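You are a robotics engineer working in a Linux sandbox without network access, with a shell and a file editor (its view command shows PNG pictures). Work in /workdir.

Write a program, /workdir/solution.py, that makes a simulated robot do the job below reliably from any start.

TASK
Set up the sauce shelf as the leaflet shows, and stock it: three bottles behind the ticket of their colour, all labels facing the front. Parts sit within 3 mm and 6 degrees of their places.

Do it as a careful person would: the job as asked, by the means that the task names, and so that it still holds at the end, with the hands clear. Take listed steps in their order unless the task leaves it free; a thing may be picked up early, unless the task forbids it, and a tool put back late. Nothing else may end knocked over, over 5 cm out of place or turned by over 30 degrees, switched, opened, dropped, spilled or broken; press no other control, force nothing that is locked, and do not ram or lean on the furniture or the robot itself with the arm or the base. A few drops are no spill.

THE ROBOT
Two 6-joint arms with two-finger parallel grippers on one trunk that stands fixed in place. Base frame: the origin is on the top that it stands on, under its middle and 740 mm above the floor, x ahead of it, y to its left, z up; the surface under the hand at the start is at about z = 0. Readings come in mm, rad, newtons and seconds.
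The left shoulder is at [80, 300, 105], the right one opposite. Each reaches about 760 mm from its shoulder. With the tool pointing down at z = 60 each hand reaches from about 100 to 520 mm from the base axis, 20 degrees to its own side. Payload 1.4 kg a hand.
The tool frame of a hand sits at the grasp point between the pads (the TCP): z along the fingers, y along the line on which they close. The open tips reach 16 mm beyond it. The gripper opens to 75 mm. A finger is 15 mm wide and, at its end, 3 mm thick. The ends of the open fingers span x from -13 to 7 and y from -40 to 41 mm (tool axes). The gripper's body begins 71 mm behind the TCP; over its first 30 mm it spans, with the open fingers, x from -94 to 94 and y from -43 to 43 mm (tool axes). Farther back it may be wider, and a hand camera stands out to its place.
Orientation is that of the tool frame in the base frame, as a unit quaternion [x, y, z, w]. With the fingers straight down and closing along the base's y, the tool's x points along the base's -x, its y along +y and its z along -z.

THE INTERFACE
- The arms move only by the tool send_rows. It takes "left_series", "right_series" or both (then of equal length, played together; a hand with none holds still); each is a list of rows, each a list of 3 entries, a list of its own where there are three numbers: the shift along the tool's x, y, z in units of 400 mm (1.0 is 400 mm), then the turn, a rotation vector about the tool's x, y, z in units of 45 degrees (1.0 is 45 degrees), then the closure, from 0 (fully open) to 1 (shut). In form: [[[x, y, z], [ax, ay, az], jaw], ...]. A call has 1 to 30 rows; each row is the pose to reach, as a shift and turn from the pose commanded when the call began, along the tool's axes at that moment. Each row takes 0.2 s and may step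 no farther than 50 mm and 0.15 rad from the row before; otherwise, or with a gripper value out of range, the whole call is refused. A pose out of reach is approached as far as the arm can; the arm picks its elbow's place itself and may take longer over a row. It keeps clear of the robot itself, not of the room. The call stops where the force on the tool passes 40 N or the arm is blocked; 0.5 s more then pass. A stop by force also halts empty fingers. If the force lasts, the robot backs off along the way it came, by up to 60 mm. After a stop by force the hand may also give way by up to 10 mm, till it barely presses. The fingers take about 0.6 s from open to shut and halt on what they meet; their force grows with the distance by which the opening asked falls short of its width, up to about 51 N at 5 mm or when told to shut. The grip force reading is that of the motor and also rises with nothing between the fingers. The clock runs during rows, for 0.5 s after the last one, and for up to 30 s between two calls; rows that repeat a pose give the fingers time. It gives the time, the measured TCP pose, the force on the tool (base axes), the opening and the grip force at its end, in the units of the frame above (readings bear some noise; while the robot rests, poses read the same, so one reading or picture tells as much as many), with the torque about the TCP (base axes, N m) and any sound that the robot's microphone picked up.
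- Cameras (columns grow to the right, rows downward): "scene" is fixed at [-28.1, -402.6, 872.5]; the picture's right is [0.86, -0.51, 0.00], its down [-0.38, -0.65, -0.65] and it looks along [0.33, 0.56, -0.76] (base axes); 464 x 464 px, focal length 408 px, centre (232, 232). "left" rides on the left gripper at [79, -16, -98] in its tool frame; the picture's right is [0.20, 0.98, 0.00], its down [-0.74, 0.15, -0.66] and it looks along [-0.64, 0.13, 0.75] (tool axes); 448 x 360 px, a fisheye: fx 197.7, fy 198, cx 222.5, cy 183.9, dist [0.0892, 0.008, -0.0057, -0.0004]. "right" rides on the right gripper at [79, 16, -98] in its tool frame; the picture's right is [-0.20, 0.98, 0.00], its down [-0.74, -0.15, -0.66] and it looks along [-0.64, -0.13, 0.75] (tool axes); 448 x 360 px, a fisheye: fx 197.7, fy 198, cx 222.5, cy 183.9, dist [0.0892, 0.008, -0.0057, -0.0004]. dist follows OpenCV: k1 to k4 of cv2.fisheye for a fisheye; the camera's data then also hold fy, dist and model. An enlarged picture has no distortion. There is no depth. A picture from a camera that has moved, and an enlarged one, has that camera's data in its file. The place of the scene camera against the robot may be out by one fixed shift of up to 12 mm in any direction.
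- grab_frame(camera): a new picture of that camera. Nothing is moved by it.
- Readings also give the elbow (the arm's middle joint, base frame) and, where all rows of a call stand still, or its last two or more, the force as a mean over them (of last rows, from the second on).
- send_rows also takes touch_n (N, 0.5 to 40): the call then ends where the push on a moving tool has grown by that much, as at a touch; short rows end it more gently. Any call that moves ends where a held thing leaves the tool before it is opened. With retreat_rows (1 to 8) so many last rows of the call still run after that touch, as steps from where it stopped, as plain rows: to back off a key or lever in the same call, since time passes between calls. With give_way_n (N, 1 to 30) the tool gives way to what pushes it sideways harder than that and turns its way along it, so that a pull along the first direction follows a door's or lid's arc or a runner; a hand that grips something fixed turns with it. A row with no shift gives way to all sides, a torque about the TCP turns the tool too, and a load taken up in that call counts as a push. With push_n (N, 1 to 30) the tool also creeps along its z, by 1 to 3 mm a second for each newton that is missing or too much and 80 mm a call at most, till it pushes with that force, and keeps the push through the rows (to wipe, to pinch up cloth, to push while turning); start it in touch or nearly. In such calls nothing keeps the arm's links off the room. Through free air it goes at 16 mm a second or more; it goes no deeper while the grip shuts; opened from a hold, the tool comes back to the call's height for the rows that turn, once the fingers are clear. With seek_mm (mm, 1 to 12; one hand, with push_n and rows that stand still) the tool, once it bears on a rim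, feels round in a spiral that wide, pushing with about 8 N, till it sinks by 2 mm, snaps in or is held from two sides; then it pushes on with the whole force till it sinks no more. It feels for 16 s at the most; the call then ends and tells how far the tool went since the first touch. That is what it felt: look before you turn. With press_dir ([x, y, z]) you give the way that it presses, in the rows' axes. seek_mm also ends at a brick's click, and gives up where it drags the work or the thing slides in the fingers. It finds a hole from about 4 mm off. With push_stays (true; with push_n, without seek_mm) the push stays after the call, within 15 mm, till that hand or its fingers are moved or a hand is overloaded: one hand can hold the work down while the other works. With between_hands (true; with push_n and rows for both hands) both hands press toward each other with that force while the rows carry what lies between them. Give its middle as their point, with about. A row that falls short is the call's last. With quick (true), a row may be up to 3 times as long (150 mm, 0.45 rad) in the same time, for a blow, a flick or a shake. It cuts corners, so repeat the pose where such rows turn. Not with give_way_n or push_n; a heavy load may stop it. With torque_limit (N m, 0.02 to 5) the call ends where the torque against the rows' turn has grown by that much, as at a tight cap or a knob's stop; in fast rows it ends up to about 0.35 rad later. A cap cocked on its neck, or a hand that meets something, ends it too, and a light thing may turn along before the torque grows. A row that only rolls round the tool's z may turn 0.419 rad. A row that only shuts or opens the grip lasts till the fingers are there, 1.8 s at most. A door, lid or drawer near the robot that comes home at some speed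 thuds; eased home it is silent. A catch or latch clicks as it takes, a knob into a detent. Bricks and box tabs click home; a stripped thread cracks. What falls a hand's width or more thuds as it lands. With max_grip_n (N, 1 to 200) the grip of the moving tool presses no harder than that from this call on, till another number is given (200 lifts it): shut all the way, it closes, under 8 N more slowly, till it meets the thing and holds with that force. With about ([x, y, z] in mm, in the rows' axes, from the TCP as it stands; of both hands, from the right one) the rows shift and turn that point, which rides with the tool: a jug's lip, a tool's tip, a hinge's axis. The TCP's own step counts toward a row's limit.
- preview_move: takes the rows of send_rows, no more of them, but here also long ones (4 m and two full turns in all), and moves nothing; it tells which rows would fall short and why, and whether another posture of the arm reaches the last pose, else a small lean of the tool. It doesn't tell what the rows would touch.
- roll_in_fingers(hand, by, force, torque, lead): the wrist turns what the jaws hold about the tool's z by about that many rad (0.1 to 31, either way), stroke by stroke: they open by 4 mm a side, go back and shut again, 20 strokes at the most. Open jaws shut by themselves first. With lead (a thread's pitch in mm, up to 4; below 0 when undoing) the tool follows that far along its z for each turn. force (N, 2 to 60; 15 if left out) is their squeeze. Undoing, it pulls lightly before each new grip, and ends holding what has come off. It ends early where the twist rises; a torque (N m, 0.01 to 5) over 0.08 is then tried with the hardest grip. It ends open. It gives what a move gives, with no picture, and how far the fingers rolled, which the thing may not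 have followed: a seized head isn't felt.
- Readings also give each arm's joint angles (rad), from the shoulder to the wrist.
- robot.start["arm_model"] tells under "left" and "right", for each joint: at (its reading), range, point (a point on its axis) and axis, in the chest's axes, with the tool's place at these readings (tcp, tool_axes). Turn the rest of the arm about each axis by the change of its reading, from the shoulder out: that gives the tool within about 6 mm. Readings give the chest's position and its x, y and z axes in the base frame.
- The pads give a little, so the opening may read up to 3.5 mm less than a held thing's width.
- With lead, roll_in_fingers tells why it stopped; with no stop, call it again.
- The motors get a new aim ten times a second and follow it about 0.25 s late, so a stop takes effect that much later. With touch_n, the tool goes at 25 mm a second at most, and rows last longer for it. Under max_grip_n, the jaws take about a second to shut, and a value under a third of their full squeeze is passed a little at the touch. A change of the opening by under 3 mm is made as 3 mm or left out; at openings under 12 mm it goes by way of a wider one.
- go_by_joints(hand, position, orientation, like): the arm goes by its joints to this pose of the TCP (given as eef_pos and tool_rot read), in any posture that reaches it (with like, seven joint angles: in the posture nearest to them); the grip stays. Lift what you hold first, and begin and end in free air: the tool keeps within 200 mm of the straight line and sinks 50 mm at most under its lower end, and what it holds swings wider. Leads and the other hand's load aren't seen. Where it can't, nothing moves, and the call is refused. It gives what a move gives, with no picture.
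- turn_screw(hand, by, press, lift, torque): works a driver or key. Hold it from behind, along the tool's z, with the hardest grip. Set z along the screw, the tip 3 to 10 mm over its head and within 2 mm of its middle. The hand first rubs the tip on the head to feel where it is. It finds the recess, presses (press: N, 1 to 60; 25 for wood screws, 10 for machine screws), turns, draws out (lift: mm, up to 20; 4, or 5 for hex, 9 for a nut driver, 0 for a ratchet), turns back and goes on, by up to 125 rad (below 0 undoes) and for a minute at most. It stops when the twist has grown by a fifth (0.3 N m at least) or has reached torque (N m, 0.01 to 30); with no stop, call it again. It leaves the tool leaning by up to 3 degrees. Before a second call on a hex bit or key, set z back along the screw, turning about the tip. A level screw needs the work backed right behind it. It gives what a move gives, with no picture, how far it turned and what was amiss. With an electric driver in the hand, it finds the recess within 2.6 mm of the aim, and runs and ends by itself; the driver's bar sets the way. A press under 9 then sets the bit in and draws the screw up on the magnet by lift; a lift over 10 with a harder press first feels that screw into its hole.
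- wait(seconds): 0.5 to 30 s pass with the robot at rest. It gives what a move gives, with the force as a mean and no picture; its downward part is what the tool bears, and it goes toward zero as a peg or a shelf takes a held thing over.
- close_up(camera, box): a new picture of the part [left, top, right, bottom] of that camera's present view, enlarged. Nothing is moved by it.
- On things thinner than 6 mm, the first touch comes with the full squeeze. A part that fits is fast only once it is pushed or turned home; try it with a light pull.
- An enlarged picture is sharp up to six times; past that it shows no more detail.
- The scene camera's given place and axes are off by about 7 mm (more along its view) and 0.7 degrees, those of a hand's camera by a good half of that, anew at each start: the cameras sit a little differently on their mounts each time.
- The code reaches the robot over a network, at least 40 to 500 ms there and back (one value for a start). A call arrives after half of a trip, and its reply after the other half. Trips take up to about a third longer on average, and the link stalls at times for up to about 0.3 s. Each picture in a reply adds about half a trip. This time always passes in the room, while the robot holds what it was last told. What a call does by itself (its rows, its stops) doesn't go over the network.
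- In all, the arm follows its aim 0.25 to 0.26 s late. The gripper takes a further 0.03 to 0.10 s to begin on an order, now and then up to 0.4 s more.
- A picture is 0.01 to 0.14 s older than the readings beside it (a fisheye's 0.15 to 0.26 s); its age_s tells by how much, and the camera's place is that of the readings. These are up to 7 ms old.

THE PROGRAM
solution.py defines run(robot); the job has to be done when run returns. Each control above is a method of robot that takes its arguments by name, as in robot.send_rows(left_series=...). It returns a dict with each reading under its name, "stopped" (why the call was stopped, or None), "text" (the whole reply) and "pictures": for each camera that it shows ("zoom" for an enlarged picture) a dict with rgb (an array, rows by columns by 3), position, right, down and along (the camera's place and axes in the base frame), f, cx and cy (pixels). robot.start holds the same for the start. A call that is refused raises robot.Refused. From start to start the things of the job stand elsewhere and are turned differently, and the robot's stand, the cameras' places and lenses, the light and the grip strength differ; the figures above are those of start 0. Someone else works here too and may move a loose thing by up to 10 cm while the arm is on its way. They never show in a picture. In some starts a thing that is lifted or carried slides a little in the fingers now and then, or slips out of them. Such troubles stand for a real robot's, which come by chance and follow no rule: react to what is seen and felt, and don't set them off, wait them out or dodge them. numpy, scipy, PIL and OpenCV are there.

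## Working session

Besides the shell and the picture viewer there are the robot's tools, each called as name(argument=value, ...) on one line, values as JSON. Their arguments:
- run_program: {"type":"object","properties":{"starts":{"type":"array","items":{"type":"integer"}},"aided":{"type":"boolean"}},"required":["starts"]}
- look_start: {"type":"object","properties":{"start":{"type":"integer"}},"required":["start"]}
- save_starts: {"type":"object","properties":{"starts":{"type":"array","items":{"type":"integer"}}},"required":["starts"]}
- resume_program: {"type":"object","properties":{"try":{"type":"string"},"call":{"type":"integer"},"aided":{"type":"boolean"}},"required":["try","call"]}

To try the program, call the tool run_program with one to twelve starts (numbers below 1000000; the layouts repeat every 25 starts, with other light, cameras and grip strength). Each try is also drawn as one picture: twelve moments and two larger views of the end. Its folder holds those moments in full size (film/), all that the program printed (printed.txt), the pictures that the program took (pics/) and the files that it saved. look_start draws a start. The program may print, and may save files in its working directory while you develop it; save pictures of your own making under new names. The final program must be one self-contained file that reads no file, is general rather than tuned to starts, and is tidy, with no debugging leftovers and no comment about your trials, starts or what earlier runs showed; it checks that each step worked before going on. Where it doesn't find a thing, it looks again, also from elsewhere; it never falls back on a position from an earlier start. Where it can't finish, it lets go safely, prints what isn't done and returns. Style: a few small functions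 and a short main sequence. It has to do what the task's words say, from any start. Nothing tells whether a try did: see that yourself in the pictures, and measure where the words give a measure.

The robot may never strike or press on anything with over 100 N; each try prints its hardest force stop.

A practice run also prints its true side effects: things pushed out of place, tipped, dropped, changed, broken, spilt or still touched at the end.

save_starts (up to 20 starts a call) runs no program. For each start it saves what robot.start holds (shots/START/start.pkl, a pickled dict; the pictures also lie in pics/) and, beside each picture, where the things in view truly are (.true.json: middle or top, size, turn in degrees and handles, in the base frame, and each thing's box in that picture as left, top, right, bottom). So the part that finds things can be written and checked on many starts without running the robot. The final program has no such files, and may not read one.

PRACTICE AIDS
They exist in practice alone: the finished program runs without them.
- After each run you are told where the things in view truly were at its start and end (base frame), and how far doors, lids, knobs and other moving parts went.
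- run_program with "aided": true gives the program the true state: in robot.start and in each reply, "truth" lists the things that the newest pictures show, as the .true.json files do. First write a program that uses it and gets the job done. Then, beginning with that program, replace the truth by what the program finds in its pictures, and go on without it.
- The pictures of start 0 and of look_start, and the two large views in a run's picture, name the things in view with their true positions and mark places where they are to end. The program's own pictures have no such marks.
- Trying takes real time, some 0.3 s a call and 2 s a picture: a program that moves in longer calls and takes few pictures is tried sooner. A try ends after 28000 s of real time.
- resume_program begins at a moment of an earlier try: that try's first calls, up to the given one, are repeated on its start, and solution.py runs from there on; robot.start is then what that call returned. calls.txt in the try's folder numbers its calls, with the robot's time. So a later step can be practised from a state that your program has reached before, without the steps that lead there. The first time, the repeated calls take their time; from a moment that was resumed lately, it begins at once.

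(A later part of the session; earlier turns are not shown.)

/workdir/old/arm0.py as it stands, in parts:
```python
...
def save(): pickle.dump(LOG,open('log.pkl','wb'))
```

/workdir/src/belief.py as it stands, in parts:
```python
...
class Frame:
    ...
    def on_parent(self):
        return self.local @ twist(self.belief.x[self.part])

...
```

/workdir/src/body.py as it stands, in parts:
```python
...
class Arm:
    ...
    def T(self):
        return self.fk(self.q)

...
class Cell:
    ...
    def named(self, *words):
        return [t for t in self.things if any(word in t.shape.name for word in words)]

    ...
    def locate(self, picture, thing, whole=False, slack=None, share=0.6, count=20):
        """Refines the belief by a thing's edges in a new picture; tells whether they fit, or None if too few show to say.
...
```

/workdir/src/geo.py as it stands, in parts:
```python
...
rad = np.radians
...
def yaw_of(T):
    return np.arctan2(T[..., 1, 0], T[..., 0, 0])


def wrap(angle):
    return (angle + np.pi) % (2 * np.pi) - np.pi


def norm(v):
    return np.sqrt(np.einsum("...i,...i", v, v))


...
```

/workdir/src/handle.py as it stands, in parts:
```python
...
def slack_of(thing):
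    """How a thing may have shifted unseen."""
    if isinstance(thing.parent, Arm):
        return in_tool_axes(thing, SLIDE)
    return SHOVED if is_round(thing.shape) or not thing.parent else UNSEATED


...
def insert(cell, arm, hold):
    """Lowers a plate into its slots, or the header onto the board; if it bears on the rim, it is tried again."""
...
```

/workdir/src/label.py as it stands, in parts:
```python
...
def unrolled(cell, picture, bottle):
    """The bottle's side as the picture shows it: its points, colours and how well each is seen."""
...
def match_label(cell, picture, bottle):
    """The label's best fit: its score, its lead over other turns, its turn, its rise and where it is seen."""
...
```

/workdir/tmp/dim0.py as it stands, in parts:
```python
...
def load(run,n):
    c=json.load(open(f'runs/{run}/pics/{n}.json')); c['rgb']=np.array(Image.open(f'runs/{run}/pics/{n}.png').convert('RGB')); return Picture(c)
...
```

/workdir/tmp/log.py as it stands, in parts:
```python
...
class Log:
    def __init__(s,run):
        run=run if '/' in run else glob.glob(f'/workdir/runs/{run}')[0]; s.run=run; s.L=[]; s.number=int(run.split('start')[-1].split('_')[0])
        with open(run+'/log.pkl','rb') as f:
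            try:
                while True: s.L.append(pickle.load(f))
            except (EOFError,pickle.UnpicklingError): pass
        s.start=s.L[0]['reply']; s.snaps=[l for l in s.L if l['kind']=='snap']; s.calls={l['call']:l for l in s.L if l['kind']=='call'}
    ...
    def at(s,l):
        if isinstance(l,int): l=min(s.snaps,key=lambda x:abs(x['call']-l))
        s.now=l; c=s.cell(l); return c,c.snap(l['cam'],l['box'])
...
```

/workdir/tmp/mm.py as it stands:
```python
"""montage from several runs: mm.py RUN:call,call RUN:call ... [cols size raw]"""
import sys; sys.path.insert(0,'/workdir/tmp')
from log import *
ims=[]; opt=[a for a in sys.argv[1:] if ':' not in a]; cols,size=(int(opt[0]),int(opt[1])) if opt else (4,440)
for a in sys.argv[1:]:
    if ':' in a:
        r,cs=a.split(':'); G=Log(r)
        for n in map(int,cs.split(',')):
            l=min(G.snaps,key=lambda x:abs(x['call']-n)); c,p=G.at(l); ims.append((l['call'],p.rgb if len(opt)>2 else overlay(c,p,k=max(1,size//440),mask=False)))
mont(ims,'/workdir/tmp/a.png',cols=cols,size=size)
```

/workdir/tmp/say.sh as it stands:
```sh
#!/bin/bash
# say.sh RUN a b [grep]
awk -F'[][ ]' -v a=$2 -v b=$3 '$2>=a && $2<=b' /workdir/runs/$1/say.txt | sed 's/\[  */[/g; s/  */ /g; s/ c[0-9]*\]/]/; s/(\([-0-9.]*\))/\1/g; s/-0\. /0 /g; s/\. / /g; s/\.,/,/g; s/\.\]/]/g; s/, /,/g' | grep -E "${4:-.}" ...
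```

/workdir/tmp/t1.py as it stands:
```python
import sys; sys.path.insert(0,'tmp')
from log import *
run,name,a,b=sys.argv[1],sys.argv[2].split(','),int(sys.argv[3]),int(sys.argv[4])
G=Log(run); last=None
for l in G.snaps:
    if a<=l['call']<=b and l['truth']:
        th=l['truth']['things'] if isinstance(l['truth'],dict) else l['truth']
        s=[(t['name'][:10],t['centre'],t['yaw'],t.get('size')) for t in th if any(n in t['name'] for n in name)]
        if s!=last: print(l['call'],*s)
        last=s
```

View /workdir/tmp/a.png

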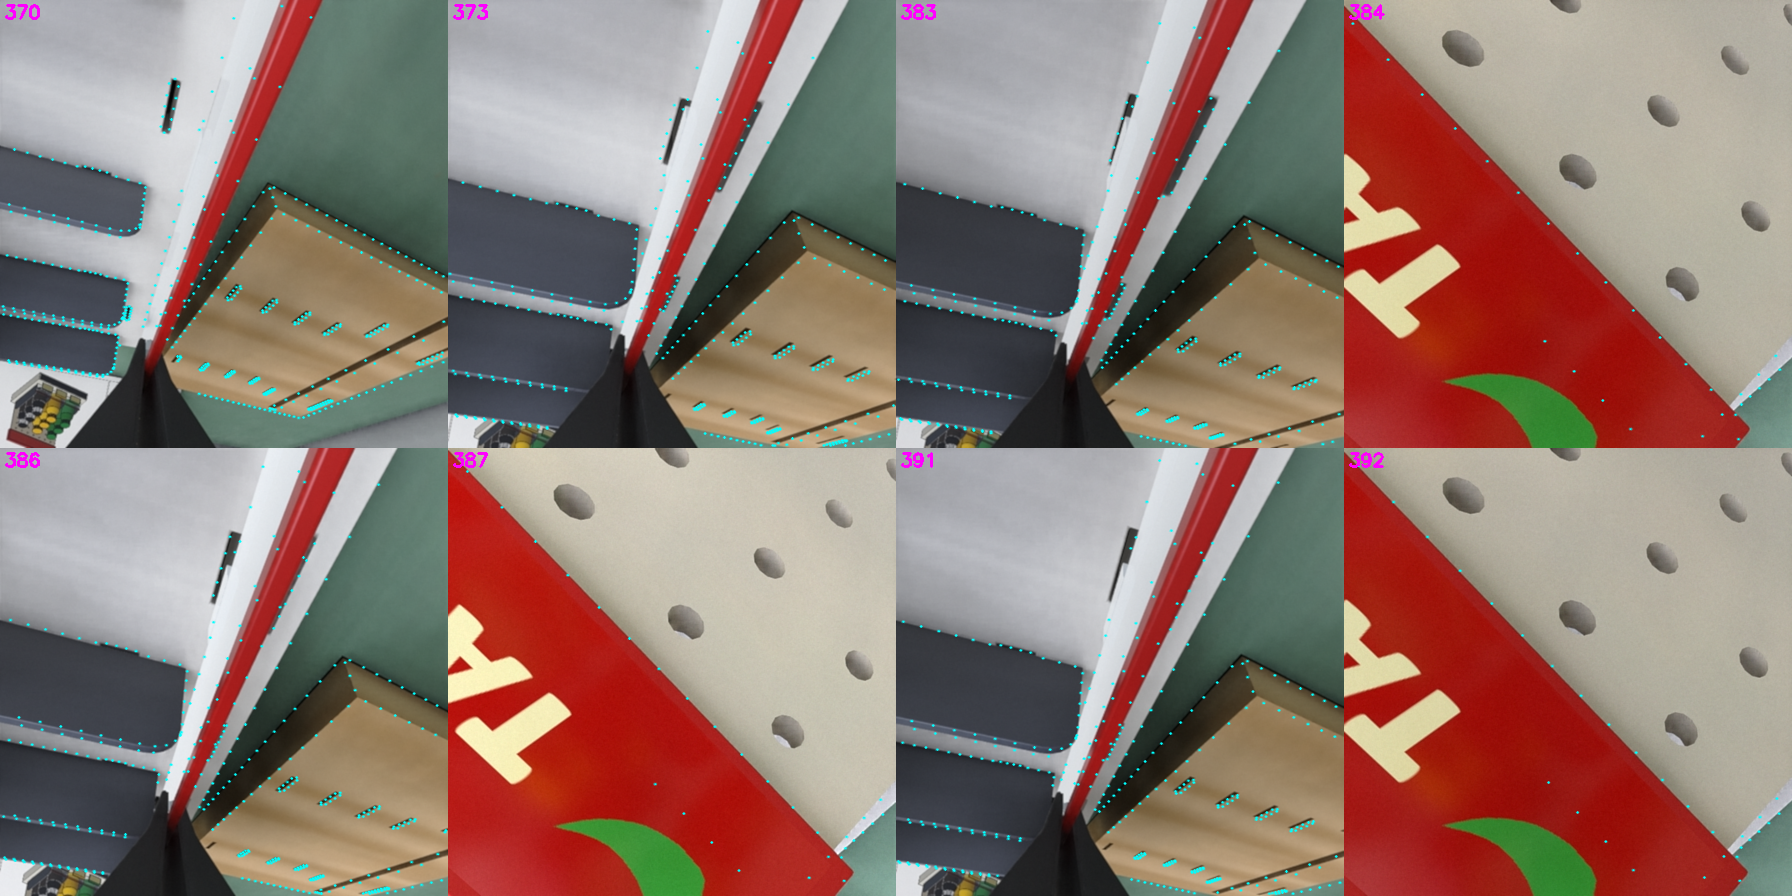

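```bash
cd /workdir; tmp/say.sh 025_start123 583 596 | cut -c1-150;  tmp/say.sh 025_start120 538 558 | cut -c1-150; tmp/say.sh 025_start113 622 636 | cut -c1-150; python tmp/t1.py 025_start106 board 191 206 | cut -c1-200;  python tmp/mm.py 025_start106:196,199,203 025_start123:589,590 025_start120:552 025_start113:630 025_start108:391 4 448
```

```text
[584 996s] locate deck NO [(0,0.0)] [0 0 0] [0 0 -0]
[585 996s] locate yellow bottle ok [(46,0.95),(46,0.88)] [2 0.3 0.3] [0.1 0.1 -0.5]
[585 996s] SITS yellow bottle [1.6 3.8 -0.1 0 0 -0.2]
[585 996s] MARK
[585 996s] PLAN yellow bottle [('l',0.93,([0,0,114]),45,37,([0,140])),('l',0.93,([0,0,114]),45,37,([-39,66]))]
[590 1014s] locate yellow bottle ok [(62,0.95),(62,0.95)] [2.4 -1.1 1.3] [-0.2 -0.3 -1 ]
[590 1014s] SETBACK the yellow bottle has moved
[595 1024s] MARK
[595 1024s] PLAN yellow bottle [('l',0.84,([0,0,114]),35,37,([0,24])),('l',0.96,([0,0,114]),35,37,([-39,66]))]
[540 940s] locate yellow bottle ok [(60,0.92),(60,0.92)] [0.3 -0.5 -3.4] [-0.3 0.5 -0.1]
[542 944s] HELD gap 37.2 [-1.2 -0.7 0 -0.1 -0.1 -0.5]
[546 953s] locate deck ok [(390,0.63),(390,0.63)] [-1.8 1.6 2.9] [0.1 0.2 0.3]
[547 953s] locate yellow bottle ok [(26,0.77),(38,0.82)] [-9.6 14.2 -1 ] [6 3.8 0 ]
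[547 953s] SETBACK the yellow bottle or its place has shifted
[550 958s] MARK
[550 958s] PLAN yellow bottle [('r',1.0,([2,-3,115]),43,37,([0,0])),('r',0.92,([2,-3,115]),43,37,([0,140])),('l',0.94,([0,0,114]),35,37,([0,140])),('l
[552 964s] locate yellow bottle ok [(40,0.67),(39,0.78)] [5.8 -9.2 0.8] [-5.6 -3.6 0 ]
[552 964s] SETBACK the yellow bottle or its place has shifted
[554 965s] MARK
[554 965s] PLAN yellow bottle [('r',1.0,([2,-1,114]),49,37,([0,0])),('r',0.92,([2,-1,114]),49,37,([0,140])),('l',0.92,([0,0,114]),30,37,([0,140])),('l
[556 968s] locate yellow bottle ok [(39,0.91),(39,0.91)] [0.5 0.4 0 ] [0 -0.2 -2.1]
[558 975s] lower -7.0 [[-2.7,1.2,1.8],[-2.7,1.2,1.1]]
[558 975s] stood [[-2.7,1.2,1.8],[-2.7,1.2,1.1]]
[624 1220s] locate green bottle ok [(62,0.97),(62,0.97)] [3.9 -3 -6.5] [-0.8 -0.2 3.2]
[626 1225s] HELD gap 37.1 [-1.3 -0.6 -0.8 0 -0.2 0 ]
[630 1233s] locate green bottle ok [(37,0.61),(48,0.78)] [0.8 -0.6 -15.7] [1.5 0.4 0 ]
[630 1233s] SETBACK the green bottle or its place has shifted
[632 1235s] MARK
[632 1235s] PLAN green bottle [('r',1.0,([-1,3,128]),33,37,([0,0])),('r',0.87,([-1,3,128]),33,37,([0,24])),('l',0.98,([0,0,114]),30,37,([0,140])),('l'
[634 1239s] locate green bottle ok [(51,0.93),(48,0.97)] [2.2 -2.6 0.1] [-2 -1.5 0.3]
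[636 1244s] lower -7.0 [[-4.3,1.0,1.5],[-4.3,1.2,0.6]]
[636 1244s] stood [[-4.3,1.0,1.5],[-4.3,1.2,0.6]]
195 ('back board', [319.0, 104.0, 157.0], 7.0, [194.0, 5.0, 174.0])
199 ('back board', [321.0, 117.0, 124.0], 7.0, [194.0, 5.0, 174.0])
204 ('back board', [320.0, 118.0, 122.0], 7.0, [194.0, 5.0, 174.0])
```

View /workdir/tmp/a.png

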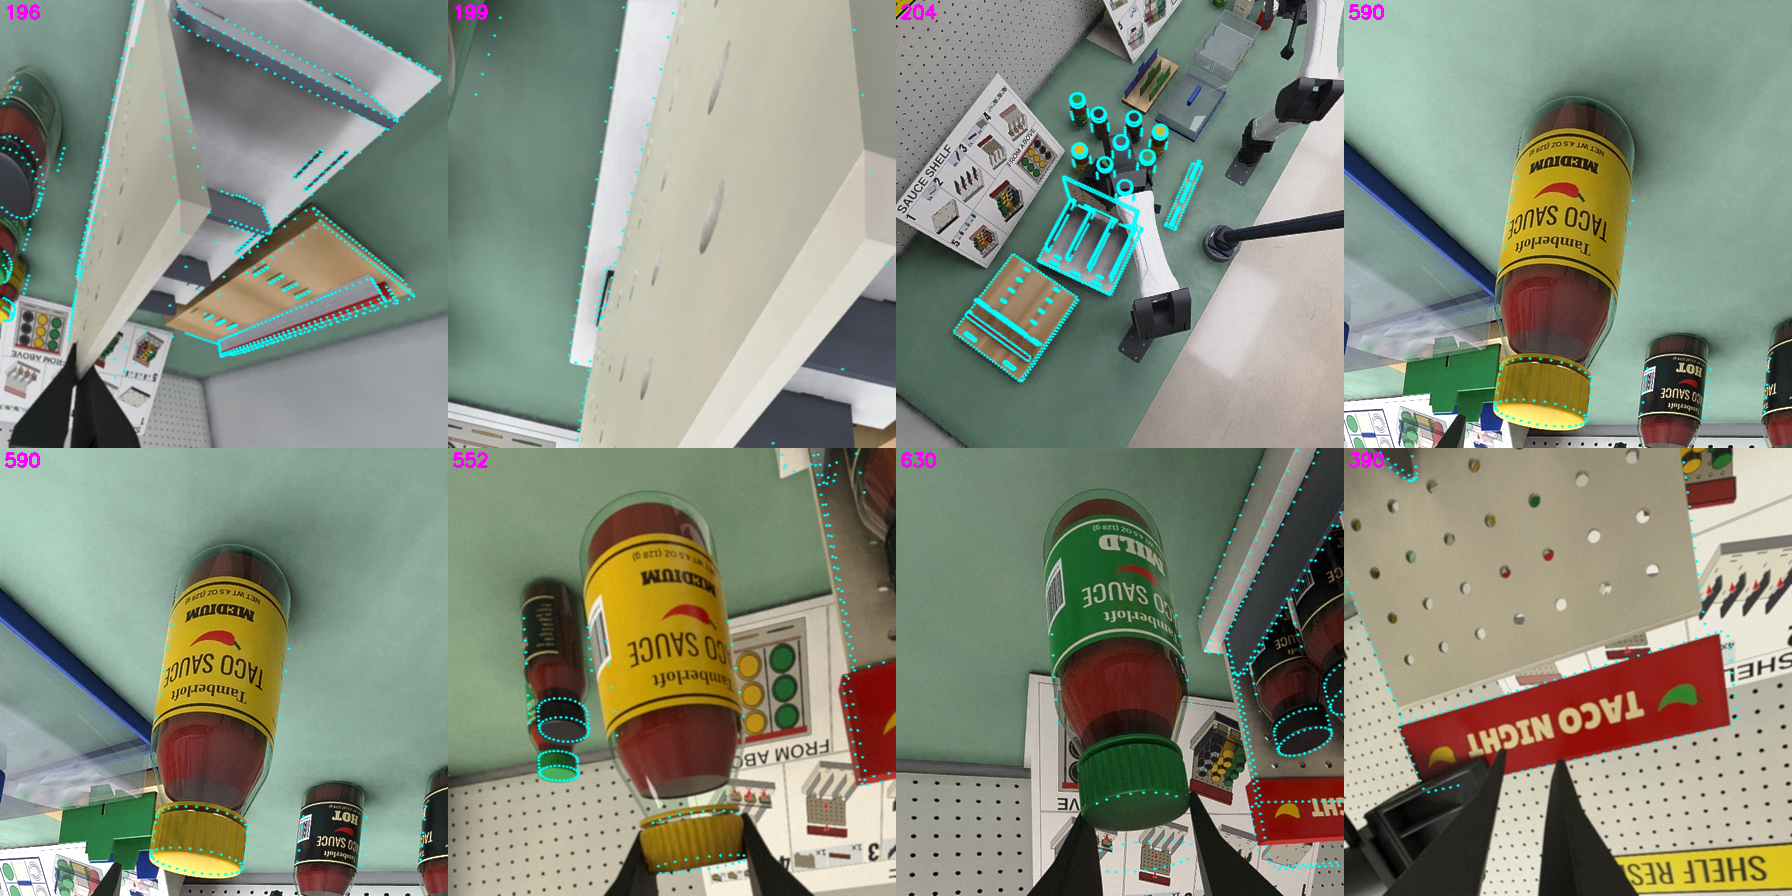

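```bash
cd /workdir; cat > tmp/lab.py <<'E'
import sys; sys.path.insert(0,'/workdir/tmp')
from log import *
rows=[]
for r in sorted(glob.glob('/workdir/runs/'+sys.argv[1])):
    G=Log(r); S=[l for l in G.L if 'state' in l]
    for l,n in zip(S,S[1:]):
        if l['kind']=='snap' and l['truth'] and l['box'] and ({'review','let_go','look_at'}&set(l['by'])):
            l2=dict(l,state=n['state']) if n['kind']=='mark' or 'review' in l['by'] and 0 else l
            c,p=G.at(l2)
            if 'review' in l['by']: B=[b for b in c.named('green b','yellow b') if b.parent is c.deck]
            else: B=sorted([b for b in c.named('bottle') if b.parent is c.deck],key=lambda b:norm(b.T[:3,3]+[0,0,114]-c.arms[l['cam']].T[:3,3]))[:1]
            for b in B:
                t=[t for t in l['truth'] if 'bottle' in t['name'] and norm(np.subtract(t['centre'][:2],b.T[:2,3]))<15]
                if t and c.locate(p,b,slack=slack_of(b),count=14):
                    s,lead,turned,rise,_=match_label(c,p,b); w=unrolled(c,p,b)[2].sum()
                    if s>0.5: rows.append(('review' in l['by'],s,lead,w,np.degrees(wrap(yaw_of(b.T)+turned-rad(t[0]['yaw'])))))
R=np.array(rows); np.save('/workdir/tmp/lab%s.npy'%sys.argv[2],R)
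E
(python tmp/lab.py '025_start1[01]*' a & python tmp/lab.py '025_start12*' b; python tmp/lab.py '024_*' c; wait); python - <<'E'
import numpy as np
R=np.vstack([np.load(f'/workdir/tmp/lab{k}.npy') for k in 'abc']); np.set_printoptions(precision=2,suppress=True,linewidth=160)
for rev in (0,1):
    A=R[(R[:,0]==rev)&(R[:,1]>.58)&(R[:,2]>.03)]; print(rev,len(A),'weight pct',np.percentile(A[:,3],(5,25,50,75)).round()); print(A[abs(A[:,4])>4][:,1:])
E
```

```text
0 52 weight pct [ 7454.  8997.  9492. 13358.]
[[   0.66    0.05 2285.88  -11.99]]
1 34 weight pct [5983. 7223. 8866. 9323.]
[[   0.68    0.04 8806.36   -4.6 ]
 [   0.65    0.05 9155.45   -5.95]]
```

```bash
cd /workdir; python - <<'E'
import numpy as np,sys
R=np.vstack([np.load(f'/workdir/tmp/lab{k}.npy') for k in 'abc']); np.set_printoptions(precision=2,suppress=True,linewidth=160)
print(len(R)); A=R[(R[:,1]>.58)&(R[:,2]>.03)]; print(np.percentile(A[:,1:3],(5,10,25,50,75),axis=0).T)
B=R[~((R[:,1]>.58)&(R[:,2]>.03))]; print(len(B),(abs(B[:,4])>5).sum())
sys.path.insert(0,'tmp')
from log import *
G=Log('025_start119')
for n in (731,734):
    c,p=G.at(n); print(G.now['call'],G.now['box'])
    for b in c.named('bottle'):
        ok=c.locate(p,b,slack=slack_of(b),count=14); m=match_label(c,p,b); print(b.shape.name,b.on_parent[:2,3].round(),ok,np.round(m[:2],2),np.degrees(m[2]).round(),m[3],unrolled(c,p,b)[2].sum().round())
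E
```

```text
137
[[0.59 0.61 0.64 0.66 0.69]
 [0.05 0.07 0.14 0.16 0.19]]
51 2
731 [99, 0, 352, 253]
green bottle [-65.  57.] None [0.33 0.06] -10.0 1.0 1848.0
green bottle [-62. -45.] True [0.69 0.15] -3.0 0.0 9364.0
green bottle [-65.  10.] True [0.35 0.09] -4.0 0.0 3306.0
yellow bottle [-1.  8.] True [0. 0.] 0.0 0.0 0.0
yellow bottle [  0. -43.] True [0.61 0.03] -1.0 0.0 7059.0
yellow bottle [-1. 59.] True [0. 0.] 0.0 0.0 0.0
black bottle [ 66. -42.] True [0.67 0.15] -6.0 -0.5 5926.0
black bottle [62.  7.] True [0. 0.] 0.0 0.0 0.0
black bottle [66. 58.] True [0. 0.] 0.0 0.0 0.0
734 [79, 0, 325, 246]
green bottle [-65.  57.] None [0. 0.] 0.0 0.0 0.0
green bottle [-61. -45.] True [0.67 0.11] -1.0 -0.5 6067.0
green bottle [-60.   6.] True [0. 0.] 0.0 0.0 0.0
yellow bottle [-0.  9.] True [0.7  0.21] -16.0 0.0 1544.0
yellow bottle [  2. -44.] True [0.74 0.13] -4.0 0.0 9637.0
yellow bottle [-0. 59.] True [0. 0.] 0.0 0.0 1081.0
black bottle [ 65. -42.] True [0.71 0.2 ] -2.0 -0.5 9719.0
black bottle [65.  7.] True [0. 0.] 0.0 0.0 0.0
black bottle [67. 58.] True [0. 0.] 0.0 0.0 30.0
```

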